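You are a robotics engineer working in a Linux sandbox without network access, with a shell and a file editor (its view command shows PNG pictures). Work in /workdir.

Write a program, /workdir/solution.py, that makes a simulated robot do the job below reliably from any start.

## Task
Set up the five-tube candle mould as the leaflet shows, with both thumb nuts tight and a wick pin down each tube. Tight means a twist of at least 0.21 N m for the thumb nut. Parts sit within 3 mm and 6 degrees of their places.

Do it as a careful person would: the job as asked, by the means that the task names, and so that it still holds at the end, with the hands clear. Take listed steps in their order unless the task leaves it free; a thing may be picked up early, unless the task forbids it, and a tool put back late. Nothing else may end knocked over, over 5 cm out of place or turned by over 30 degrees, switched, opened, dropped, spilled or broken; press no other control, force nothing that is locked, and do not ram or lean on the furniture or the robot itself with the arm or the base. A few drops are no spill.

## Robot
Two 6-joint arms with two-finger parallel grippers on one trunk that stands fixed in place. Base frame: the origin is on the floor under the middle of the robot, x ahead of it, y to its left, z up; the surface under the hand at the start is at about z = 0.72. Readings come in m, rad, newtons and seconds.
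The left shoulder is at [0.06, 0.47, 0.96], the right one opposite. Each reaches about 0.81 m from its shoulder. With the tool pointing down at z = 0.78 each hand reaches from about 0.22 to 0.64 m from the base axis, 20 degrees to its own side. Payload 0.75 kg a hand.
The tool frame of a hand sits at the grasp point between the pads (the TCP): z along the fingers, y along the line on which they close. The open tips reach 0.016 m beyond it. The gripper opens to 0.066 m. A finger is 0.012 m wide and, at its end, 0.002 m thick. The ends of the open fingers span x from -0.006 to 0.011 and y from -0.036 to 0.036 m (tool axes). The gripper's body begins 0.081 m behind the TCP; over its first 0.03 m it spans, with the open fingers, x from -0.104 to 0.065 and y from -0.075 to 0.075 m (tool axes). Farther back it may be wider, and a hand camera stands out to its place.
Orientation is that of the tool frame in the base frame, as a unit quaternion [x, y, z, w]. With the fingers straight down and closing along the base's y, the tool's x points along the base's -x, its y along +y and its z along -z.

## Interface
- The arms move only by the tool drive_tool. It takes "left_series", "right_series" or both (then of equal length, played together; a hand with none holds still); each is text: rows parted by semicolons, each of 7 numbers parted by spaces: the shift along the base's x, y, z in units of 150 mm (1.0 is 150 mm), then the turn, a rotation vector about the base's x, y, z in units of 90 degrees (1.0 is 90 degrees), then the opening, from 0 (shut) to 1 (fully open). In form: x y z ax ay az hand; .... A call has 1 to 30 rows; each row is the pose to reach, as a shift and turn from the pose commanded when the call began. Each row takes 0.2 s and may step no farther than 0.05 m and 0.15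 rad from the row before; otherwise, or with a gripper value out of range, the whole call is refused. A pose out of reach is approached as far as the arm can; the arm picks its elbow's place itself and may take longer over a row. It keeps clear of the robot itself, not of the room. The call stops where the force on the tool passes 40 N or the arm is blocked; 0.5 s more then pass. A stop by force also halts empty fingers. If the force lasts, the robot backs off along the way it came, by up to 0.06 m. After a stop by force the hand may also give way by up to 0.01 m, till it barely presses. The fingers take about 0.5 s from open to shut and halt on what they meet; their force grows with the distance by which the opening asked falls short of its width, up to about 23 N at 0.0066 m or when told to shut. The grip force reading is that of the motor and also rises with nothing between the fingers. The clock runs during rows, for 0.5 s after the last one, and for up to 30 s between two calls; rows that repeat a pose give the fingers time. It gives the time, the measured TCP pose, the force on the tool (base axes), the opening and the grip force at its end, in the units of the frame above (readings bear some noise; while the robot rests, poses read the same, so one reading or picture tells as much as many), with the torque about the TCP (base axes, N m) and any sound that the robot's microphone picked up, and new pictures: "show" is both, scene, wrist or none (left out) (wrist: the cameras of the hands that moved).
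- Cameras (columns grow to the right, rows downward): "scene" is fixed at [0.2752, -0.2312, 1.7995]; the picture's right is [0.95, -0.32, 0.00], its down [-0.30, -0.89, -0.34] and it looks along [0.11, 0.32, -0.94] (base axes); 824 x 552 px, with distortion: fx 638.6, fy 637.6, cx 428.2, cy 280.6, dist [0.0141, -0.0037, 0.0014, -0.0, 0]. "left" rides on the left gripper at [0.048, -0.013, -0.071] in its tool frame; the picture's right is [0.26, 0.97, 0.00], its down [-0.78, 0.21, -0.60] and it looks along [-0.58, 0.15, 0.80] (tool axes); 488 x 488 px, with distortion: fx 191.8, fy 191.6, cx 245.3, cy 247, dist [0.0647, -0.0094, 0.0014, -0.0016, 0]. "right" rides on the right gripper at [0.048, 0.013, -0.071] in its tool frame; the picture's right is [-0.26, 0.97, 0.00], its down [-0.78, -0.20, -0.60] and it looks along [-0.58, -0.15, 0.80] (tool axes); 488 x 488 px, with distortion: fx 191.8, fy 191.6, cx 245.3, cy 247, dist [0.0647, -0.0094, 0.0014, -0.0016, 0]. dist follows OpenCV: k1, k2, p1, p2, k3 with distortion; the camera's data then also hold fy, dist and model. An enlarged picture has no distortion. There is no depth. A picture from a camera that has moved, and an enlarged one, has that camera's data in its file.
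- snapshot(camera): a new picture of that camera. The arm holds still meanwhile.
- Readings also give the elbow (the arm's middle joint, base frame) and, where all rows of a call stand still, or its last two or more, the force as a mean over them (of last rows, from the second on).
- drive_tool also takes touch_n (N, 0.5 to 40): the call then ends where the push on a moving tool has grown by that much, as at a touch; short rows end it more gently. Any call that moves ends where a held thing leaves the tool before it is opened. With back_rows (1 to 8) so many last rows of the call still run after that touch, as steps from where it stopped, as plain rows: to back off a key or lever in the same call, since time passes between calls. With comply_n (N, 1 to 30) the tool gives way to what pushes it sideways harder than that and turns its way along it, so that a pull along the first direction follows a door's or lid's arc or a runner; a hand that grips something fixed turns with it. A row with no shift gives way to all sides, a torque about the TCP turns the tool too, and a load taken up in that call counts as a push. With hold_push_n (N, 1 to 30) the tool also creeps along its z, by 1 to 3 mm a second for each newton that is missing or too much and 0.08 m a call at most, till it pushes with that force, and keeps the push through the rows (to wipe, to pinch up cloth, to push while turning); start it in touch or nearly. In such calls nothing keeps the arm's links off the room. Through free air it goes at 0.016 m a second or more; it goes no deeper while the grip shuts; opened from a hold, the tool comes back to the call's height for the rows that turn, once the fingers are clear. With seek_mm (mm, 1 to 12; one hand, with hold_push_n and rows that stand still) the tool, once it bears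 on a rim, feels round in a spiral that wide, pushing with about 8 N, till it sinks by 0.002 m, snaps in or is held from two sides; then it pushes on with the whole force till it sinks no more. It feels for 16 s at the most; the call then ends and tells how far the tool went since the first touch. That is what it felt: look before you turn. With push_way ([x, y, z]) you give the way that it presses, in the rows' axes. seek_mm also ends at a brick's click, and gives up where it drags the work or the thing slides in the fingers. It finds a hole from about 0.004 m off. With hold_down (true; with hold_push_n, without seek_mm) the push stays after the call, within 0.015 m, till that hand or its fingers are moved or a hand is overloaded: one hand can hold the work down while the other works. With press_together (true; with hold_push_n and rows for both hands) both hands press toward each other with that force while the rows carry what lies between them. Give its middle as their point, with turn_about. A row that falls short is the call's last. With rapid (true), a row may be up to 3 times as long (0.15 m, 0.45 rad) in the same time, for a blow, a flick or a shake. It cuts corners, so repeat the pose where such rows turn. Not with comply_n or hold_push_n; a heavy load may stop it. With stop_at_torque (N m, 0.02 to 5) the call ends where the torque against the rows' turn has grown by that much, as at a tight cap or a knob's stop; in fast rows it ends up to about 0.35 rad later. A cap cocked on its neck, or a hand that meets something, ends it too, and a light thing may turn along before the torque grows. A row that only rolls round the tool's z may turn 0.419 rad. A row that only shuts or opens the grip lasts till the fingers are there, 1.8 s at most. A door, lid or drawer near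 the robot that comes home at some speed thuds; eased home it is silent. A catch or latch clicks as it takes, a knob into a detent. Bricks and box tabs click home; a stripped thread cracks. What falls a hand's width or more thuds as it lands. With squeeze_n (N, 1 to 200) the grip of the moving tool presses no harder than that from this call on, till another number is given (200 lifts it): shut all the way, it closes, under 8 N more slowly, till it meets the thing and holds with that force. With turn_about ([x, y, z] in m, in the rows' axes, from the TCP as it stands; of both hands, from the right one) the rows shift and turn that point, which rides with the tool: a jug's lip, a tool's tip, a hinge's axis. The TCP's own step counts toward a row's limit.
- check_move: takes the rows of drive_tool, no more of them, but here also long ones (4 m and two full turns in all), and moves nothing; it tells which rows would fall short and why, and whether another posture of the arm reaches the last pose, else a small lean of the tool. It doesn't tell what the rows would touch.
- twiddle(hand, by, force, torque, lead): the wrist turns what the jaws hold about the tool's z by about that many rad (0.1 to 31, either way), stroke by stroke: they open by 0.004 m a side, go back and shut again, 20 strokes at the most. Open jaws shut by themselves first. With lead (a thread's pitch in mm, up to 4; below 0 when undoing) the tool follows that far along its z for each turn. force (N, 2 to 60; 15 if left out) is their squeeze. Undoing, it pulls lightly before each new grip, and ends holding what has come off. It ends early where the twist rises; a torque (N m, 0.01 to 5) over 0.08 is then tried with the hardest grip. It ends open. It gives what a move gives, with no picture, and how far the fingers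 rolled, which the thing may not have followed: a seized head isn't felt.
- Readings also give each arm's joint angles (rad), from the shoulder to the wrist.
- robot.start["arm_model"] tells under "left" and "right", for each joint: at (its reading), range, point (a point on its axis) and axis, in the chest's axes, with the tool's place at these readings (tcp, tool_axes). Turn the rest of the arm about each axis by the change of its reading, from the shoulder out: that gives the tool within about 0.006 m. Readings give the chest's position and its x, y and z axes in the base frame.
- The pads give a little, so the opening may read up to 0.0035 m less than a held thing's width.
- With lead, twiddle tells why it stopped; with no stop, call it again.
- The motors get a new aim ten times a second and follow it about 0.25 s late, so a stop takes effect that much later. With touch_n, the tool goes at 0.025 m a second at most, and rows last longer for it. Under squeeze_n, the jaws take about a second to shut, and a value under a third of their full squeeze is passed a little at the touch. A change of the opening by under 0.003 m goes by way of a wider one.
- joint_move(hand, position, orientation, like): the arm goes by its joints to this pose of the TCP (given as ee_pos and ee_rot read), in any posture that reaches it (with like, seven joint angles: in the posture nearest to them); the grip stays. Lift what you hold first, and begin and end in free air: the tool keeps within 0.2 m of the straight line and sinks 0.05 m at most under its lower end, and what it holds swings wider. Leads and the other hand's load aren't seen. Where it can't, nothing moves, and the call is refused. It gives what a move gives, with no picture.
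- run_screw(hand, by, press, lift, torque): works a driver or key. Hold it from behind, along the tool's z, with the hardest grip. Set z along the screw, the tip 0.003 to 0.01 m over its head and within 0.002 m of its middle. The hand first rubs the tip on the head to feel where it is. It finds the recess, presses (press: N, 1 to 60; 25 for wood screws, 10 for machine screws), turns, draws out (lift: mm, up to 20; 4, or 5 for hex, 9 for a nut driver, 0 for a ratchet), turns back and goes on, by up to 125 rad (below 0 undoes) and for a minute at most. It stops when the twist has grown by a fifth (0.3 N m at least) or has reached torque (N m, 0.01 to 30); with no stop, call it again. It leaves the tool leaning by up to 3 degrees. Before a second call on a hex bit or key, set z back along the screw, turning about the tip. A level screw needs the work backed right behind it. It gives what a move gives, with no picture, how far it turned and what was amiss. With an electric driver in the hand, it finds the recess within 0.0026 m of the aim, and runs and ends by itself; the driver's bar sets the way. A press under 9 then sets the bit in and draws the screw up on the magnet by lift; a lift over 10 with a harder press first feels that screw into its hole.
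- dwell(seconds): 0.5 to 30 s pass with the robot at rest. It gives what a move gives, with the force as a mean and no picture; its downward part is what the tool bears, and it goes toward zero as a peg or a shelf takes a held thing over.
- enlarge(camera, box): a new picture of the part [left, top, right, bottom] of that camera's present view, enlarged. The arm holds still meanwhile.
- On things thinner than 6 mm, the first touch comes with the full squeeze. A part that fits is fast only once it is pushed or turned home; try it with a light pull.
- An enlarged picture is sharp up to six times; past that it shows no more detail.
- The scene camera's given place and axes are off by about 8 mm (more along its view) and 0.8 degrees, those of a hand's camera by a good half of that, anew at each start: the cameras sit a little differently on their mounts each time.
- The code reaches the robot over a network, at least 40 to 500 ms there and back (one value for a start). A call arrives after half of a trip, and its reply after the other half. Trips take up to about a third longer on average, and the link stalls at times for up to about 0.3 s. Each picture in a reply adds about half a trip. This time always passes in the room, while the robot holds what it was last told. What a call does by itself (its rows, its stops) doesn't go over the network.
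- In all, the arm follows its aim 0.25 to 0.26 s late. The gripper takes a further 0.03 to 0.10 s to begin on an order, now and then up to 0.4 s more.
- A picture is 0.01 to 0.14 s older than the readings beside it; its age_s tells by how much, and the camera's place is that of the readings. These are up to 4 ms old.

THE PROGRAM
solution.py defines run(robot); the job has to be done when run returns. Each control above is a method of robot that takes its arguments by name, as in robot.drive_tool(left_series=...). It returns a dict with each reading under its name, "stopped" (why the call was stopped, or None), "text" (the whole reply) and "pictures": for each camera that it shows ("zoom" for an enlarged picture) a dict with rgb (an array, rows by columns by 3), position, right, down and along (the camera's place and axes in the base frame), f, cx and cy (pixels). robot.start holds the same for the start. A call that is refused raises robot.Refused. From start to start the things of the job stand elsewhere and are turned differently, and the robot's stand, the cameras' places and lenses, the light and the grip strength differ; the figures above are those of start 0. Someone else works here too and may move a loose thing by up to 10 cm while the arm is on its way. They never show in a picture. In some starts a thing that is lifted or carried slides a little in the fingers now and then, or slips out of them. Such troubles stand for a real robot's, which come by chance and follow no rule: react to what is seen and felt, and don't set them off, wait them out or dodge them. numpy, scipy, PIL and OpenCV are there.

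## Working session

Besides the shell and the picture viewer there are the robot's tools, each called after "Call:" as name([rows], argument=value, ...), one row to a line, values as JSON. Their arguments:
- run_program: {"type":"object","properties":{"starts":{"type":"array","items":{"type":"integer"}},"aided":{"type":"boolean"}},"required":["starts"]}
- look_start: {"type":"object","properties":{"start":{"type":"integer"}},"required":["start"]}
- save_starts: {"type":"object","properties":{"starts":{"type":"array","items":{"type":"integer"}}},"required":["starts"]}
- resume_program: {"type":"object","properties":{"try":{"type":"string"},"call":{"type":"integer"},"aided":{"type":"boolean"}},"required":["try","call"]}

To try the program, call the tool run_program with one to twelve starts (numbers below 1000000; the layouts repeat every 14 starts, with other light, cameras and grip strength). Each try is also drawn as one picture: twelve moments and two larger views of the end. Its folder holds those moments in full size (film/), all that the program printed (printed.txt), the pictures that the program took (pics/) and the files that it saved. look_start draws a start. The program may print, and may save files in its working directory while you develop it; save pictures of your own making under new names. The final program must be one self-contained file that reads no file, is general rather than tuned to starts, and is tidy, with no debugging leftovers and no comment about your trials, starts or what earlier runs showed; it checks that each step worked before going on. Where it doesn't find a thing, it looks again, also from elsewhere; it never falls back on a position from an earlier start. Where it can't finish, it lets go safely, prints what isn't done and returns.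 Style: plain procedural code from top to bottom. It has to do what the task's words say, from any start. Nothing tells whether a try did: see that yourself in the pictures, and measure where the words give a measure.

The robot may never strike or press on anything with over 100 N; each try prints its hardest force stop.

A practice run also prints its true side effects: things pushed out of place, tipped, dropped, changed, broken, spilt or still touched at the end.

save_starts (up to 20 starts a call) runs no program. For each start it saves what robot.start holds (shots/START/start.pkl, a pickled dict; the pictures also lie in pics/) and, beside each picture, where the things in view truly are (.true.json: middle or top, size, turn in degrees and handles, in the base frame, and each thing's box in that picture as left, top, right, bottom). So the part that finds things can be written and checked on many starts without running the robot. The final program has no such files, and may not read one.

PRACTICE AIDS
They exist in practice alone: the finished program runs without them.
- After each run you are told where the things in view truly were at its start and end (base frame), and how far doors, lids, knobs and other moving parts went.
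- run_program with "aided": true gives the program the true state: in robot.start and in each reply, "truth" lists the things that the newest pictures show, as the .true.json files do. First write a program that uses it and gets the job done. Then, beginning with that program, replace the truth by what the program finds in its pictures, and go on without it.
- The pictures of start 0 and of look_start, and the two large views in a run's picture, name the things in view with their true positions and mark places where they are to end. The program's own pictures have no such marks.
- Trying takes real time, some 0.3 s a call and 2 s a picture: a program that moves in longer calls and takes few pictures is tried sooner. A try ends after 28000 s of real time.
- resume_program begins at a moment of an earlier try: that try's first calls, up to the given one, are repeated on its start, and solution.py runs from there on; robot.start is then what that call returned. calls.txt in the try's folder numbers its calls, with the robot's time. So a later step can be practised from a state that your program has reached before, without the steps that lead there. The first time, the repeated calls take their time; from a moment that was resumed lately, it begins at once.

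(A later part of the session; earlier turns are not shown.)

```bash
cd /workdir; ls; ls src tools exp; wc -l src/*.py
```

```text
__pycache__
build.sh
exp
pics
runs
shots
solution.py
src
start0
tools
v
exp:
base0.py
e1.py
e2.py
e3.py
e4.py
e5.py
e6.py
kin0.py
vis0.py

src:
10_core.py
20_shapes.py
30_fit.py
40_robot.py
45_move.py
50_find.py
60_calibrate.py
70_plan.py
80_handle.py
90_run.py

tools:
dev.py
dims.py
dims2.py
ed.py
g1.py
g2.py
g3.py
g4.py
g5.py
hand0.py
lag.py
lag2.py
lg.sh
mk_mos.py
mont.py
nut.sh
off.py
rect.py
refit.py
slides.py
sm.sh
t_cal.py
t_plan.py
top.py
why.py
wind.py
  136 src/10_core.py
  138 src/20_shapes.py
  157 src/30_fit.py
  147 src/40_robot.py
  205 src/45_move.py
  150 src/50_find.py
   93 src/60_calibrate.py
  182 src/70_plan.py
  221 src/80_handle.py
   74 src/90_run.py
 1503 total
```

```bash
cd /workdir; cat src/10_core.py src/20_shapes.py src/30_fit.py
```

```text
"""Set up the five-tube candle mould: seals, tubes, trough, wick bar, thumb nuts, wick pins.

The program calibrates both arms and all cameras on the mould base, finds each part by fitting
its edges to the pictures, and sets it in under the eye of the hand's camera.
Lengths are in mm, angles in rad, and poses are 4 x 4 matrices in the robot's base frame.
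"""
import cv2
import numpy as np
from numpy.linalg import inv, norm
from scipy.ndimage import maximum_filter
from scipy.optimize import least_squares
from scipy.spatial import ConvexHull
from scipy.spatial.transform import Rotation

DEG = np.pi / 180
HANDS = ("left", "right")
SIDE = {"left": -1, "right": 1}
FULL_GAP = 66.0
CLEAR_HEIGHT = 175.0

WORLD = {}   # the robot, its last readings, the table height, the scene camera's correction
ARM = {}     # for each hand: link lengths, calibration, what it was last told, what it holds
THINGS = []  # what is on the table: dicts with kind, pose and, once set in, slot


class Trouble(Exception):
    """A step did not work."""


# ---------------------------------------------------------------- poses

def shift(x=0.0, y=0.0, z=0.0):
    p = np.stack(np.broadcast_arrays(x, y, z), -1)
    T = np.tile(np.eye(4), p.shape[:-1] + (1, 1))
    T[..., :3, 3] = p
    return T


def turn(axis, angle):
    i, j = {"x": (1, 2), "y": (2, 0), "z": (0, 1)}[axis]
    T = np.tile(np.eye(4), np.shape(angle) + (1, 1))
    T[..., i, i] = T[..., j, j] = np.cos(angle)
    T[..., j, i] = np.sin(angle)
    T[..., i, j] = -np.sin(angle)
    return T


def to_pose(x):
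    """Pose from a shift and a rotation vector."""
    T = shift(*x[:3])
    T[:3, :3] = Rotation.from_rotvec(x[3:6]).as_matrix()
    return T


def to_vector(T):
    return np.r_[T[:3, 3], Rotation.from_matrix(T[:3, :3]).as_rotvec()]


def apply(T, points):
    return np.asarray(points, float) @ T[:3, :3].T + T[:3, 3]


def adjoint(T):
    A = np.zeros((6, 6))
    A[:3, :3] = A[3:, 3:] = T[:3, :3]
    A[:3, 3:] = np.cross(T[:3, 3], T[:3, :3].T).T
    return A


def spread(x, y, z, about_x, about_y, about_z, frame=np.eye(4)):
    """Covariance of a pose from deviations in mm and degrees, taken in a frame given in the part's own."""
    A = adjoint(frame) * [x, y, z, about_x * DEG, about_y * DEG, about_z * DEG]
    return A @ A.T


def yaw_of(T):
    return np.arctan2(T[1, 0], T[0, 0])


def lean_of(T):
    return np.arccos(np.clip(T[2, 2], -1, 1))


def upright(T):
    return shift(*T[:3, 3]) @ turn("z", yaw_of(T))


# ---------------------------------------------------------------- kinematics

DOWN = turn("y", np.pi)
LINK_TO_TOOL = turn("y", np.pi / 2)
JOINT_LOW = np.array([-0.9, -0.9, 0.42, -1.6, 0.1, -2.95])
JOINT_HIGH = np.array([1.8, 1.21, 2.6, 1.6, 2.1, 2.95])


def links(hand, q):
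    """Poses of the elbow, the wrist and the tool for joint angles q[..., 6]."""
    arm, s = ARM[hand], SIDE[hand]
    q = np.moveaxis(np.asarray(q, float), -1, 0)
    elbow = shift(*arm["shoulder"]) @ turn("z", s * q[0]) @ turn("y", q[1] + arm["crook"]) @ shift(z=arm["upper"])
    wrist = elbow @ turn("y", q[2] - arm["crook"] - np.pi / 2) @ shift(x=arm["fore"])
    tool = wrist @ turn("x", s * q[3]) @ turn("y", q[4]) @ turn("x", s * q[5]) @ shift(x=arm["hand"]) @ LINK_TO_TOOL
    return elbow, wrist, tool


def forward(hand, q):
    return links(hand, q)[2]


def inverse(hand, T):
    """Joint angles, elbow up, for tool poses T[..., 4, 4]."""
    arm, s = ARM[hand], SIDE[hand]
    a, b = arm["upper"], arm["fore"]
    w = T[..., :3, 3] - T[..., :3, 2] * arm["hand"] - arm["shoulder"]
    d = np.clip(norm(w, axis=-1), 50, a + b - 1e-6)
    azimuth = np.arctan2(w[..., 1], w[..., 0])
    rise = np.arctan2(w[..., 2], norm(w[..., :2], axis=-1))
    q1 = np.pi / 2 - rise - np.arccos((a * a + d * d - b * b) / (2 * a * d)) - arm["crook"]
    q2 = np.pi - np.arccos((a * a + b * b - d * d) / (2 * a * b)) + arm["crook"]
    M = turn("y", np.pi / 2 - q1 - q2) @ turn("z", -azimuth) @ T @ LINK_TO_TOOL.T
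    return np.stack([s * azimuth, q1, q2, s * np.arctan2(M[..., 1, 0], -M[..., 2, 0]),
                     np.arccos(np.clip(M[..., 0, 0], -1, 1)), s * np.arctan2(M[..., 0, 1], M[..., 0, 2])], -1)


def joint_room(hand, q):
    """How far true joint angles stay inside their range; negative where they leave it."""
    read = q - ARM[hand]["offset"]
    return np.minimum(read - JOINT_LOW, JOINT_HIGH - read).min(-1)


def jacobian(hand, q):
    """Motion of the tool, in its own axes, for a turn of each joint."""
    D = inv(forward(hand, q)) @ forward(hand, q + 1e-5 * np.eye(6))
    return np.array([D[:, 0, 3], D[:, 1, 3], D[:, 2, 3], D[:, 2, 1], D[:, 0, 2], D[:, 1, 0]]) / 1e-5


# ---------------------------------------------------------------- shapes of the parts
# A shape has edges (rows of point and direction), round walls, whose outline depends on the
# viewpoint, and convex solids that hide what lies behind them. Its origin is under its middle.

SOCKETS = (-80, -40, 0, 40, 80)
POSTS = (-120, 120)


def ring(x, z, r, n, y=0.0):
    a = (np.arange(n) + 0.5) * 2 * np.pi / n
    return np.c_[x + r * np.cos(a), y + r * np.sin(a), np.full(n, z), -np.sin(a), np.cos(a), np.zeros(n)]


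def segment(a, b, n):
    a, d = np.array(a, float), np.subtract(b, a)
    return np.c_[a + np.outer((np.arange(n) + 0.5) / n, d), np.tile(d / norm(d), (n, 1))]


def rectangle(x, y, z, corner, n_long, n_short):
    return np.vstack([segment((corner - x, s * y, z), (x - corner, s * y, z), n_long) for s in (1, -1)]
                     + [segment((s * x, corner - y, z), (s * x, y - corner, z), n_short) for s in (1, -1)])


def dodecagon(z, r):
    corners = [(r * np.cos(a), r * np.sin(a), z) for a in (np.arange(13) + 0.5) * np.pi / 6]
    return np.vstack([segment(a, b, 4) for a, b in zip(corners, corners[1:])])


def hull(points):
    return np.unique(ConvexHull(points).equations.round(5), axis=0)


def slab(x0, x1, y0, y1, z0, z1, corner=0.0):
    return hull([(x + sx * a, y + sy * b, z) for x, sx in ((x0, 1), (x1, -1)) for y, sy in ((y0, 1), (y1, -1))
                 for z in (z0, z1) for a, b in ((corner, 0), (0, corner))])


def cone(x, z0, z1, r0, r1):
    return hull([(x + r * np.cos(a), r * np.sin(a), z) for z, r in ((z0, r0), (z1, r1))
                 for a in np.arange(16) * np.pi / 8])


def shape(edges, walls, solids):
    return {"edges": np.vstack(edges), "walls": [(x, 0, *rest) for x, *rest in walls], "solids": solids}


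def merged(parts):
    """One shape from pairs of an upright part's kind and pose."""
    form = {"edges": np.zeros((0, 6)), "walls": [], "solids": [], "parts": parts}
    for kind, T in parts:
        edges, (dx, dy, dz) = SHAPES[kind]["edges"], T[:3, 3]
        form["edges"] = np.vstack([form["edges"], np.c_[apply(T, edges[:, :3]), edges[:, 3:] @ T[:3, :3].T]])
        form["walls"] += [(x + dx, y + dy, z0 + dz, z1 + dz, r, n) for x, y, z0, z1, r, n in SHAPES[kind]["walls"]]
        form["solids"] += [planes @ inv(T) for planes in SHAPES[kind]["solids"]]
    return form


SHAPES = {
    "base": shape(
        [ring(x, 17.05, 14.38, 40) for x in SOCKETS] + [ring(x, 102.65, 7.42, 20) for x in POSTS]
        + [ring(x, 148, 3.0, 16) for x in POSTS]
        + [rectangle(139.44, 39.44, 17.15, 7, 50, 14), rectangle(140, 40, 2.3, 7, 24, 8)],
        [(x, 19, 101, 7.35, 14) for x in POSTS] + [(x, 105, 146, 3.8, 14) for x in POSTS],
        [slab(-139.4, 139.4, -39.4, 39.4, 0, 17, 4)] + [cone(x, 5, 102.6, 7.3, 7.3) for x in POSTS]
        + [cone(x, 50, 147, 3.75, 3.75) for x in POSTS]),
    "seal": shape(
        [ring(0, 30, 7.96, 24), ring(0, 30, 8.6, 24), ring(0, 17.95, 13, 48), ring(0, 0.95, 13, 48)],
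        [(0, 2, 17, 13, 8), (0, 20, 25, 9.8, 4)],
        [cone(0, 0, 17.9, 13, 13), cone(0, 5, 25, 9.8, 9.8), cone(0, 25, 30, 9.8, 8.6)]),
    "tube": shape(
        [ring(0, 80, 10.68, 40), ring(0, 80, 11.63, 40), ring(0, 0.4, 12, 40)],
        [(0, 2, 78, 11.95, 24)],
        [cone(0, 0, 79.8, 11.9, 11.9)]),
    "trough": shape(
        [ring(x, 10, 10.68, 32) for x in SOCKETS] + [ring(x, 10, 4.2, 24) for x in POSTS]
        + [rectangle(134.8, 24, 0.7, 6, 30, 8), rectangle(101.7, 23.75, 21.8, 4, 30, 8), rectangle(99, 20.25, 21.9, 1, 30, 8)]
        + [segment((s * 134.6, -18, 10), (s * 134.6, 18, 10), 10) for s in (1, -1)]
        + [segment((s * 106, t * 23.65, 10), (s * 129, t * 23.65, 10), 6) for s in (1, -1) for t in (1, -1)],
        [],
        [slab(-134.6, 134.6, -23.6, 23.6, 0, 10, 3), slab(-101.7, 101.7, 20.3, 23.7, 1, 21.8),
         slab(-101.7, 101.7, -23.7, -20.3, 1, 21.8), slab(99, 101.7, -22, 22, 1, 21.8), slab(-101.7, -99, -22, 22, 1, 21.8)]),
    "bar": shape(
        [ring(x, 22, 4.42, 24) for x in SOCKETS] + [ring(x, 22, 4.2, 24) for x in POSTS]
        + [ring(x, 0.3, 8.95, 20) for x in POSTS] + [rectangle(131.6, 8.76, 22, 4, 50, 5), rectangle(132, 9, 14.9, 4, 24, 2)],
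        [],
        [slab(-131.7, 131.7, -8.7, 8.7, 14, 22, 2)] + [cone(x, 0, 15, 8.9, 8.9) for x in POSTS]),
    "nut": shape(
        [ring(0, 14, 4.4, 24), dodecagon(14, 13.6), dodecagon(4.3, 14)],
        [(0, 5, 13, 13.8, 4)],
        [cone(0, 4, 14, 13.4, 13.4)]),
    "pin": shape(
        [ring(0, 123, 5.2, 16), ring(0, 121.8, 6.4, 24), ring(0, 105.5, 6.3, 24)],
        [(0, 106, 121, 6.4, 8), (0, 4, 104, 1.45, 30)],
        [cone(0, 105, 121.8, 6.25, 6.25)]),
    "rack": shape(
        [ring(28 * i, 20, 13.4, 32, 28 * (-1) ** (i + 1)) for i in range(-2, 3)]
        + [rectangle(79.7, 54.7, 20, 4, 30, 20), rectangle(80, 55, 0.4, 4, 16, 10)],
        [],
        [slab(-79.7, 79.7, -54.7, 54.7, 0, 20, 2)]),
    "block": shape(
        [ring(25 * i, 46, 2.6, 6, 25 * (-1) ** (i + 1)) for i in range(-2, 3)]
        + [rectangle(70, 45, 46, 4, 30, 20), rectangle(70, 45, 0.4, 4, 16, 10)],
        [],
        [slab(-70, 70, -45, 45, 0, 46, 2)]),
    "cup": shape(
        [ring(0, 35, 27.7, 48), ring(0, 35, 26.2, 48), ring(0, 0.5, 27.7, 48)],
        [(0, 2, 33, 27.7, 12)],
        [cone(0, 0, 35, 27.7, 27.7)]),
}


def box_corners(x0, x1, y, z0, z1):
    return [(x, s * y, z) for x in (x0, x1) for s in (1, -1) for z in (z0, z1)]


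def hand_pieces(gap):
    """Corners of the convex pieces of a hand in its tool frame: four of the fingers, then the body."""
    pieces = []
    for s in (1, -1):
        tip = [(x, s * (gap / 2 + y), 16) for x in (-4, 9) for y in (0, 2.5)]
        waist = [(x, s * (gap / 2 + y), -32) for x in (-22, 20) for y in (2, 25)]
        root = [(x, s * (gap / 2 + y), z) for x in (-28, 28) for y in (3, 27) for z in (-45, -62)]
        pieces += [tip + waist, waist + root]
    return pieces + [box_corners(-23, 23, 75, -100, -70), box_corners(-36, 36, 75, -106, -96),
                     box_corners(44, 66, 26, -112, -70), box_corners(-104, -55, 23, -130, -81),
                     box_corners(-55, 44, 32, -200, -100)]


def fingertips(gap):
    """The outline of the fingertips as their own camera sees it."""
    edges = []
    for s in (1, -1):
        outer, back, corner, heel, inner = ((x, s * (gap / 2 + y), z) for x, y, z in (
            (8.25, 1.75, 16), (13.4, 13.3, -10), (8.25, -0.1, 16), (-1.65, -0.1, 16), (-10.8, 2.45, -10)))
        edges += [segment(outer, back, 20), segment(corner, heel, 10), segment(heel, inner, 20)]
    return shape(edges, [], [])


# ---------------------------------------------------------------- fitting shapes to pictures
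# A picture is a dict with rgb, f, centre, pose (of the camera) and screens (what of the robot is in view).

def project(pic, points):
    Q = apply(inv(pic["pose"]), points)
    return Q[..., :2] / np.maximum(Q[..., 2:], 1.0) * pic["f"] + pic["centre"]


def onto_plane(pic, pixels, z):
    pixels = np.asarray(pixels, float)
    rays = np.concatenate([(pixels - pic["centre"]) / pic["f"], np.ones_like(pixels[..., :1])], -1) @ pic["pose"][:3, :3].T
    eye = pic["pose"][:3, 3]
    return eye + rays * (z - eye[2]) / np.minimum(rays[..., 2:], -1e-3)


def in_frame(pic, pixels, margin=3):
    return ((pixels > margin) & (pixels < np.array(pic["rgb"].shape[1::-1]) - 1 - margin)).all(-1)


def outline(form, eye):
    edges = [form["edges"]]
    for x, y, z0, z1, r, n in form["walls"]:
        d = eye[:2] - [x, y]
        for a in np.arctan2(d[1], d[0]) + np.array([1, -1]) * np.arccos(min(1, r / norm(d))):
            u, v = x + r * np.cos(a), y + r * np.sin(a)
            edges.append(segment((u, v, z0), (u, v, z1), n))
    return np.vstack(edges)


def hidden(points, eye, solids, margin):
    """Which points have a solid, grown by margin, between them and the eye."""
    out = np.zeros(len(points), bool)
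    for planes in solids:
        a = points @ planes[:, :3].T + planes[:, 3] - margin
        b = planes[:, :3] @ eye + planes[:, 3] - margin
        t = a / np.where(a == b, 1e-9, a - b)
        out |= np.where(a > b, t, 0).max(1, initial=0) < np.where(a < b, t, 1).min(1, initial=1)
    return out


def visible_edges(pic, form, T, others=()):
    eye = pic["pose"][:3, 3]
    edges = outline(form, apply(inv(T), eye))
    edges = edges[in_frame(pic, project(pic, apply(T, edges[:, :3])))]
    edges = edges[~hidden(edges[:, :3], apply(inv(T), eye), form["solids"], -0.15)]
    for pose, solids, margin in pic["screens"] + [(t["pose"], SHAPES[t["kind"]]["solids"], 0.6) for t in others]:
        edges = edges[~hidden(apply(inv(pose) @ T, edges[:, :3]), apply(inv(pose), eye), solids, margin)]
    return edges


def edge_pixels(pic, edges, T):
    """Where the edge points fall in the picture, and the edges' normals there."""
    at = project(pic, apply(T, edges[:, :3]))
    along = project(pic, apply(T, edges[:, :3] + 0.01 * edges[:, 3:])) - at
    along /= norm(along, axis=1, keepdims=True) + 1e-12
    return at, np.c_[along[:, 1], -along[:, 0]]


def edge_jacobian(pic, edges, T, normals):
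    """Motion of the edge points along the given picture directions for a change of the pose."""
    M = inv(pic["pose"]) @ T
    Q = apply(M, edges[:, :3])
    normals = np.broadcast_to(normals, (len(Q), 2))
    g = (np.c_[normals, -(normals * Q[:, :2]).sum(1) / Q[:, 2]] * pic["f"] / Q[:, 2:]) @ M[:3, :3]
    return np.c_[g, np.cross(edges[:, :3], g)]


def edge_candidates(pic, at, normals, reach):
    """Offsets and strengths (0 to 1) of the colour steps along each normal."""
    if "smooth" not in pic:
        pic["smooth"] = cv2.GaussianBlur(pic["rgb"].astype("f4"), (0, 0), 0.6)
    s = np.arange(-reach - 1, reach + 1.01, 0.5)
    line = at[:, None] + s[None, :, None] * normals[:, None]
    aside = np.c_[-normals[:, 1], normals[:, 0]][:, None]
    colour = sum(cv2.remap(pic["smooth"], (line + k * aside).astype("f4"), None, cv2.INTER_LINEAR,
                           borderMode=cv2.BORDER_REPLICATE) for k in (-1.5, 0, 1.5)) / 3
    slope = norm(colour[:, 2:] - colour[:, :-2], axis=2)
    before, here, after = slope[:, :-2], slope[:, 1:-1], slope[:, 2:]
    peak = (here > before) & (here >= after) & (here > 4)
    offset = s[2:-2] + np.where(peak, 0.25 * (before - after) / np.minimum(before - 2 * here + after, -1e-6), 0)
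    return offset, np.where(peak, here / (here + 12), 0)


def refine(pics, form, T, prior, cov, others=(), widths=(3, 2, 1.3, 0.9)):
    """Pull a pose onto the nearest edges. Gives the pose, its score (0 to 1) and what the pictures tell of it."""
    seen = [(pic, visible_edges(pic, form, T, others)) for pic in pics]
    seen = [(pic, edges) for pic, edges in seen if len(edges)]
    count = sum(len(edges) for _, edges in seen)
    if count < 12:
        return {"pose": T, "score": 0.0, "count": count, "info": np.zeros((6, 6))}
    stiffness = inv(cov)
    pic, edges = seen[0]
    shape_doubt = 0.13 * pic["f"] / np.median(norm(apply(inv(pic["pose"]) @ T, edges[:, :3]), axis=1))
    for width in np.hypot(widths, shape_doubt):
        rows = []
        for pic, edges in seen:
            at, normals = edge_pixels(pic, edges, T)
            rows.append(edge_candidates(pic, at, normals, np.ceil(2.5 * width)) + (edge_jacobian(pic, edges, T, normals),))
        offset, strength, J = (np.vstack(column) for column in zip(*rows))
        x, away = np.zeros(6), to_vector(inv(prior) @ T)
        for _ in range(5):
            match = strength * np.exp(-0.5 * ((offset - (J @ x)[:, None]) / width) ** 2)
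            best = (np.arange(count), match.argmax(1))
            weighted = J.T * match[best] / (2 * width) ** 2
            x = np.linalg.solve(weighted @ J + stiffness, weighted @ offset[best] - stiffness @ away)
        T = T @ to_pose(x)
    return {"pose": T, "score": match[best].mean(), "count": count, "info": weighted @ J}


def edge_directions(rgb, blur):
    """For each pixel the doubled angle of its edge as a vector, short where the edge is faint."""
    smooth = cv2.GaussianBlur(rgb.astype("f4"), (0, 0), 0.8)
    gx, gy = cv2.Sobel(smooth, -1, 1, 0) / 8, cv2.Sobel(smooth, -1, 0, 1) / 8
    field = np.dstack([(gx * gx - gy * gy).sum(2), 2 * (gx * gy).sum(2)])
    return cv2.GaussianBlur(field / (norm(field, axis=2, keepdims=True) + 50), (0, 0), blur)


def fit(pics, form, prior, cov, others=(), draws=24):
    """Search the poses that cov allows about the prior in the first picture, and refine the best in all."""
    pic = pics[0]
    edges = visible_edges(pic, form, prior, others)
    expected = len(edges)
    if expected < 12:
        return refine(pics, form, prior, prior, cov, others)
    edges = edges[::1 + expected // 200]
    slide = np.array([edge_jacobian(pic, edges, prior, axis).mean(0) for axis in np.eye(2)])
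    slide_cov = slide @ cov @ slide.T
    gain = cov @ slide.T @ inv(slide_cov)
    reach = np.clip(3.5 * np.sqrt(np.diag(slide_cov)) // 3, 1, 30)
    grid = 3 * np.stack(np.meshgrid(*(np.arange(-r, r + 1) for r in reach)), -1).reshape(-1, 2)
    grid = grid[((grid @ inv(slide_cov + np.eye(2))) * grid).sum(1) < 14]
    at = edge_pixels(pic, edges, prior)[0]
    low = np.maximum(at.min(0) - 3 * reach - 30, 0).astype(int)
    high = (at.max(0) + 3 * reach + 30).astype(int)
    field = edge_directions(pic["rgb"][low[1]:high[1], low[0]:high[0]], 1.8)
    random, root, guesses = np.random.default_rng(0), np.linalg.cholesky(cov), []
    for i in range(draws):
        x = root @ random.normal(size=6) * min(i / 6, 1.2)
        T = prior @ to_pose(x - gain @ slide @ x)
        at, n = edge_pixels(pic, edges, T)
        found = cv2.remap(field, (grid[:, None] + at - low).astype("f4"), None, cv2.INTER_NEAREST)
        votes = found[..., 0] @ (n[:, 0] ** 2 - n[:, 1] ** 2) + found[..., 1] @ (2 * n[:, 0] * n[:, 1])
        guesses.append((votes.max(), T, at + grid[votes.argmax()]))
    starts = [prior]
    for _, T, target in sorted(guesses, key=lambda g: -g[0])[:max(2, draws // 4)]:
        for _ in range(3):
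            J = np.vstack([edge_jacobian(pic, edges, T, axis) for axis in np.eye(2)]) / 8
            miss = (target - project(pic, apply(T, edges[:, :3]))).T.ravel() / 8
            T = T @ to_pose(np.linalg.solve(J.T @ J + inv(cov), J.T @ miss - inv(cov) @ to_vector(inv(prior) @ T)))
        starts.append(T)
    results = [refine([pic], form, T, prior, cov, others, (4, 2.5, 1.5, 1.1)) for T in starts]
    for r in results:
        away = to_vector(inv(prior) @ r["pose"])
        r["merit"] = r["score"] * min(1, r["count"] / expected + 0.1) - 0.002 * away @ inv(cov) @ away
    return refine(pics, form, max(results, key=lambda r: r["merit"])["pose"], prior, cov, others)
```

```bash
cd /workdir; cat src/40_robot.py src/45_move.py
```

```text
# ---------------------------------------------------------------- readings and pictures

def call(control, **arguments):
    reply = getattr(WORLD["robot"], control)(**arguments)
    WORLD["readings"].update(reply)
    return reply


def camera_pose(data):
    T = shift(*np.array(data["position"]) * 1000)
    T[:3, :3] = Rotation.from_matrix(np.c_[data["right"], data["down"], data["along"]]).as_matrix()
    return T


def read_joints(hand):
    """The motors' angles, sharpened by the finer reading of the tool's position."""
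    readings = WORLD["readings"]
    q = np.delete(readings[hand + "_joint angles"], 2)
    T = shift(*np.array(readings[hand + "_ee_pos"]) * 1000)
    T[:3, :3] = Rotation.from_quat(readings[hand + "_ee_rot"]).as_matrix()
    weight = np.array([20, 20, 20, 1500, 1500, 1500])
    J = jacobian(hand, q) * weight[:, None]
    return q + np.linalg.solve(J.T @ J + 2500 ** 2 * np.eye(6), J.T @ (to_vector(inv(forward(hand, q)) @ T) * weight))


def joints(hand):
    """The calibrated joint angles."""
    return read_joints(hand) + ARM[hand]["offset"]


def tool_pose(hand):
    return forward(hand, joints(hand))


def hand_camera(hand, read):
    arm = ARM[hand]
    return forward(hand, read + arm["offset"]) @ arm["mount"] @ arm["remount"]


def finger_gap(hand):
    return WORLD["readings"][hand + "_finger_gap"] * 1000


def set_up(robot):
    start = robot.start
    THINGS.clear()
    WORLD.clear()
    WORLD.update(robot=robot, readings=dict(start), table=720.0, scene=camera_pose(start["pictures"]["scene"]))
    chest = np.round(start["chest position"], 3) * 1000
    for hand in HANDS:
        model = start["arm_model"][hand]
        shoulder, elbow, wrist, tcp = (np.array(p) * 1000 + chest for p in
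                                       (model["point"][1], model["point"][3], model["point"][5], model["tcp"]))
        upper = elbow - shoulder
        outward = turn("z", SIDE[hand] * model["at"][0])[:3, 0]
        arm = ARM[hand] = {"shoulder": shoulder, "upper": norm(upper), "fore": norm(wrist - elbow),
                           "hand": norm(tcp - wrist), "crook": np.arctan2(upper @ outward, upper[2]) - model["at"][1],
                           "offset": np.zeros(6), "remount": np.eye(4), "slack": np.zeros(6),
                           "gap": FULL_GAP, "held": None, "parked": False}
        arm["aim"] = read_joints(hand)
        arm["mount"] = inv(forward(hand, arm["aim"])) @ camera_pose(start["pictures"][hand])


def limb(a, b, radius):
    corners = radius * np.array([(x, y, z) for x in (-1, 1) for y in (-1, 1) for z in (-1, 1)])
    return hull(np.vstack([a + corners, b + corners]))


def robot_screens(camera):
    """The parts of the robot that may hide something from a camera, as pose, solids and margin."""
    screens = []
    for hand in HANDS:
        elbow, wrist, tool = links(hand, joints(hand))
        solids = [hull(piece) for piece in hand_pieces(finger_gap(hand))]
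        if camera == hand:
            screens.append((tool, solids[:4], 1.2))
        else:
            limbs = [limb(elbow[:3, 3], wrist[:3, 3], 32), limb(ARM[hand]["shoulder"], elbow[:3, 3], 36)]
            screens += [(tool, solids, 4), (np.eye(4), limbs, 4)]
    return screens


def enlarged(camera, box):
    data = call("enlarge", camera=camera, box=[int(round(v)) for v in box])["pictures"]["zoom"]
    pic = {"rgb": data["rgb"], "f": data["f"], "centre": np.array([data["cx"], data["cy"]]) - 0.5,
           "pose": WORLD["scene"], "screens": robot_screens(camera)}
    if camera in HANDS:
        arm = ARM[camera]
        pic["read"] = inverse(camera, camera_pose(data) @ inv(arm["mount"]))
        pic["tool"] = forward(camera, pic["read"] + arm["offset"])
        pic["pose"] = hand_camera(camera, pic["read"])
    return pic


def lens_pixels(camera, points):
    """Where points lie in a camera's plain picture, and that picture's size."""
    lens = WORLD["robot"].start["pictures"][camera]
    pose = WORLD["scene"] if camera == "scene" else hand_camera(camera, read_joints(camera))
    Q = apply(inv(pose), points)
    xy = np.clip(Q[:, :2] / np.maximum(Q[:, 2:], 1.0), -1.4, 1.4)
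    k1, k2 = lens.get("dist", (0, 0))[:2]
    r2 = (xy ** 2).sum(1, keepdims=True)
    return xy * (1 + k1 * r2 + k2 * r2 ** 2) * lens["f"] + [lens["cx"], lens["cy"]], np.array(lens["rgb"].shape[1::-1])


def look_at(camera, points, margin):
    """A picture enlarged as far as it still shows the points with margin mm round them."""
    around = margin * np.vstack([np.eye(3), -np.eye(3)])
    pixels, size = lens_pixels(camera, (np.reshape(points, (-1, 1, 3)) + around).reshape(-1, 3))
    pixels = np.clip(pixels, 0, size)
    half = size / 2 * np.clip((np.ptp(pixels, axis=0) / size).max(), 1 / 6, 1.0 if camera == "scene" else 0.72)
    middle = np.clip((pixels.min(0) + pixels.max(0)) / 2, half, size - half)
    return enlarged(camera, np.r_[middle - half, middle + half])


def points_of(kind, T):
    return apply(T, outline(SHAPES[kind], np.array([0.0, 500.0, 0.0]))[:, :3])


def mosaic(camera, points, across):
    """One sharp picture of the points, joined from enlarged tiles that are brought to one exposure."""
    pixels, size = lens_pixels(camera, points)
    plain = call("snapshot", camera=camera)["pictures"][camera]["rgb"]
    span, tiles = size / across * 1.1, []
    for cell in np.unique(pixels * across // size, axis=0):
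        if ((cell >= 0) & (cell < across)).all():
            corner = cell / (across - 1) * (size - span)
            left, top, right, bottom = np.r_[corner, corner + span].astype(int)
            tile = enlarged(camera, (left, top, right, bottom))
            gain = np.median(plain[top:bottom, left:right]) / max(np.median(tile["rgb"]), 1)
            tiles.append(dict(tile, rgb=cv2.convertScaleAbs(tile["rgb"], alpha=gain)))
    return joined(tiles)


def joined(tiles):
    f = np.mean([t["f"] for t in tiles])
    low = np.min([-t["centre"] * f / t["f"] for t in tiles], 0)
    high = np.max([(t["rgb"].shape[1::-1] - t["centre"]) * f / t["f"] for t in tiles], 0)
    size = tuple(int(v) for v in high - low)
    rgb = np.zeros(size[::-1] + (3,), np.uint8)
    for t in tiles:
        M = np.c_[np.eye(2) * f / t["f"], -t["centre"] * f / t["f"] - low]
        covered = cv2.warpAffine(np.ones(t["rgb"].shape[:2], np.uint8), M, size, flags=cv2.INTER_NEAREST) > 0
        rgb[covered] = cv2.warpAffine(t["rgb"], M, size, flags=cv2.INTER_CUBIC, borderMode=cv2.BORDER_REPLICATE)[covered]
    return dict(tiles[-1], rgb=rgb, f=f, centre=-low)


# ---------------------------------------------------------------- moving
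# The joints sag under the arm's weight and stick within a band about their command. Each arm keeps
# "aim", the motor angles it should now have, and "slack", the side of that band each joint is on.

def droop(hand, q):
    """How far each joint's command must lead against gravity, and half the width of its friction band."""
    elbow, wrist, tool = links(hand, np.vstack([q, q + 1e-4 * np.eye(6)]))
    energy = 9.81e-3 * (0.9 * elbow[:, 2, 3] + 0.41 * wrist[:, 2, 3] + 0.75 * (tool @ [-20, 0, -110, 1])[:, 2])
    load = (energy[1:] - energy[0]) / 1e-4
    return (np.array([0, 2.5 * load[1] - 2, -10.5, 12 * load[3], 11 * load[4], 0]) / 1000,
            np.array([4, 2.5 + 1.25 * abs(load[1]), 5.2, 1.2, 0.8, 3]) / 1000)


def aimed_pose(hand):
    return forward(hand, ARM[hand]["aim"] + ARM[hand]["offset"])


def take_bearings(hand):
    """Reckon the next move from where the arm is read to be."""
    ARM[hand]["aim"] = read_joints(hand)


def drive(hand, path, **options):
    """Run through a series of joint angles. Gives why the robot stopped short, or None."""
    arm = ARM[hand]
    commands = []
    for q in np.vstack([arm["aim"], path - arm["offset"]]):
        arm["slack"] = np.clip(arm["slack"] + (q - arm["aim"]) / 0.0005, -1, 1)
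        arm["aim"] = q
        lead, band = droop(hand, q)
        commands.append(forward(hand, q + lead + arm["slack"] * band))
    for first in range(0, len(path), 30):
        origin, rows = commands[first], []
        for T in commands[first + 1:first + 31]:
            row = np.r_[(T - origin)[:3, 3] / 150, to_vector(T @ inv(origin))[3:] / (np.pi / 2), arm["gap"] / FULL_GAP]
            rows.append(" ".join("%.6f" % v for v in row))
        stopped = call("drive_tool", **{hand + "_series": "; ".join(rows)}, **options)["stopped"]
        if stopped:
            take_bearings(hand)
            return stopped
    return None


def eased(rows):
    """Fractions of a way that would take so many rows at full pace, with a gentle start and end."""
    n = int(np.ceil(rows + 1e-6))
    steps = np.r_[0.4, np.ones(n - 1), 0.5, 0.15] if n > 1 else np.ones(1)
    return np.cumsum(steps) / steps.sum()


def slide(hand, goal, pace, **options):
    """Move the tool in a straight line, pace mm a row."""
    start = aimed_pose(hand)
    way = to_vector(inv(start) @ goal)
    poses = [start @ to_pose(way * s) for s in eased(max(norm(way[:3]) / pace, norm(way[3:]) / 0.08))]
    return drive(hand, inverse(hand, np.array(poses)), **options)


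def go(hand, goal, pace=25):
    """A straight move through free air."""
    for _ in range(2):
        take_bearings(hand)
        stopped = slide(hand, goal, pace)
        if stopped:
            raise Trouble("the %s arm was stopped: %s" % (hand, stopped))
        if norm((goal - tool_pose(hand))[:3, 3]) < 9:
            return
    raise Trouble("the %s arm is held back" % hand)


def level_miss(tool, goal, points):
    return (apply(goal, points) - apply(tool, points))[:, :2]


def height_over(hand, goal, points):
    return (apply(tool_pose(hand), points) - apply(goal, points))[:, 2].mean()


def wrist_turn(hand, q, points, wanted):
    """The turn of the wrist joints alone that moves points of the tool sideways as wanted."""
    J = np.array([level_miss(forward(hand, q), T, points).ravel() for T in forward(hand, q + 1e-4 * np.eye(6)[3:])]) / 1e-4
    return np.r_[0, 0, 0, np.linalg.solve(J @ J.T + np.diag([400, 400, 4000]), J @ np.ravel(wanted))]


def step_down(hand, goal, points, height, within):
    """Sink to a height over the goal while the wrist, whose joints stick least, keeps points of the tool in line."""
    take_bearings(hand)
    q = joints(hand)
    miss = level_miss(forward(hand, q), goal, points)
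    if norm(miss, axis=1).max() > within:
        q += 0.85 * wrist_turn(hand, q, points, miss)
    tool = forward(hand, q)
    drop = (apply(tool, points) - apply(goal, points))[:, 2].mean() - height
    return slide(hand, shift(z=-drop * (drop > 0.7)) @ tool, 4)


def line_up(hand, goal, points, height, within):
    """Come down to a height over the goal, with points of the tool straight over their places."""
    for _ in range(3):
        go(hand, shift(z=height + 10) @ goal, 8)
        if norm(level_miss(tool_pose(hand), goal, points).mean(0)) > 1.8:
            go(hand, shift(z=height + 6) @ goal, 8)
        for i in range(12):
            miss = norm(level_miss(tool_pose(hand), goal, points), axis=1).max()
            above = height_over(hand, goal, points) - height
            if above < -2.5:
                break
            if miss < within * (1 + i / 8) and above < 1.2:
                return
            step_down(hand, goal, points, height + min(miss, 2) * (i < 4), 0.8 * within)
    raise Trouble("the %s hand does not get to its place" % hand)


def wiggle(hand, points, radius):
    """Move points of the tool once round a small circle; the second of two lags, so that the part also swivels."""
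    take_bearings(hand)
    q = joints(hand)
    path = []
    for i, size in enumerate(radius * np.r_[0.5, np.ones(9), 0.5, 0]):
        angles = i * np.pi / 4 + radius * (1 + np.arange(len(points)))
        path.append(q + wrist_turn(hand, q, points, size * np.c_[np.cos(angles), np.sin(angles)]))
    return drive(hand, np.array(path))


def lower(hand, goal, points, free=(0, 0)):
    """Ease down to the goal, faster between the free heights, and wiggle where the part catches.

    The soft arm presses with about 1 N for each mm that it is bent. Gives the height reached.
    """
    height, bent, radius = height_over(hand, goal, points), 0.0, 1.5
    while height > -8 and (bent < 4 or height > 2.2 and radius < 5):
        if bent < 4:
            step = 12 if free[0] + 12 < height < free[1] and bent < 1.5 else min(4, 6 - bent)
            stopped = step_down(hand, goal, points, height - step, 0.7 if bent < 1.5 else np.inf)
        else:
            step, stopped = 0, wiggle(hand, points, radius)
            radius += 0.7
        sunk = height - height_over(hand, goal, points)
        height, bent = height - sunk, max(bent + step - sunk, 0)
        if sunk > 2.5:
            bent, radius = min(bent, max(step - sunk, 0)), 1.5
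        if stopped:
            break
    return height


def grip(hand, gap, **options):
    """Set the fingers' opening, and give the opening that they reach."""
    arm = ARM[hand]
    arm["gap"] = min(gap, FULL_GAP)
    drive(hand, np.tile(arm["aim"] + arm["offset"], (2, 1)), **options)
    return finger_gap(hand)


def lowest(poses, gap, load=()):
    """Height over the table of the lowest point of a hand and its load, for each tool pose."""
    points = np.vstack(hand_pieces(gap) + [np.reshape(load, (-1, 3))])
    return (poses[..., 2, :3] @ points.T).min(-1) + poses[..., 2, 3] - WORLD["table"]


def raised(poses, gap, load=()):
    """The tool poses, lifted as far as needed to pass over everything on the table."""
    return shift(z=np.maximum(CLEAR_HEIGHT - lowest(poses, gap, load), 0)) @ poses


def load_points(hand):
    held = ARM[hand]["held"]
    return points_of(held["kind"], held["in_hand"]) if held else ()


def rise(hand):
    now = tool_pose(hand)
    goal = raised(now, ARM[hand]["gap"], load_points(hand))
    if goal[2, 3] > now[2, 3] + 6:
        go(hand, goal)


def travel(hand, goal):
    """Rise clear, and swing to the goal or to the clear pose straight above it."""
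    rise(hand)
    take_bearings(hand)
    gap, load = ARM[hand]["gap"], load_points(hand)
    start, end = joints(hand), inverse(hand, raised(goal, gap, load))
    path = inverse(hand, raised(forward(hand, np.linspace(start, end, 60)), gap, load))
    path = np.vstack([start, np.clip(path, JOINT_LOW + ARM[hand]["offset"], JOINT_HIGH + ARM[hand]["offset"])])
    poses = forward(hand, path)
    steps = np.array([to_vector(D) for D in inv(poses[:-1]) @ poses[1:]])
    rows = np.r_[0, np.cumsum(np.maximum(norm(steps[:, :3], axis=1) / 28, norm(steps[:, 3:], axis=1) / 0.1))]
    at = eased(rows[-1]) * rows[-1]
    stopped = drive(hand, np.array([np.interp(at, rows, angles) for angles in path.T]).T)
    if stopped:
        raise Trouble("the %s arm was stopped: %s" % (hand, stopped))
    ARM[hand]["parked"] = False


def park(hand):
    """Fold the arm in, out of the scene camera's way; a loaded hand stays over the table."""
    if not ARM[hand]["parked"]:
        if ARM[hand]["held"]:
            travel(hand, shift(280, -400 * SIDE[hand], 950) @ DOWN)
        else:
            travel(hand, shift(60, -200 * SIDE[hand], 1000) @ turn("z", SIDE[hand] * np.pi / 2) @ DOWN)
        ARM[hand]["parked"] = True
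```

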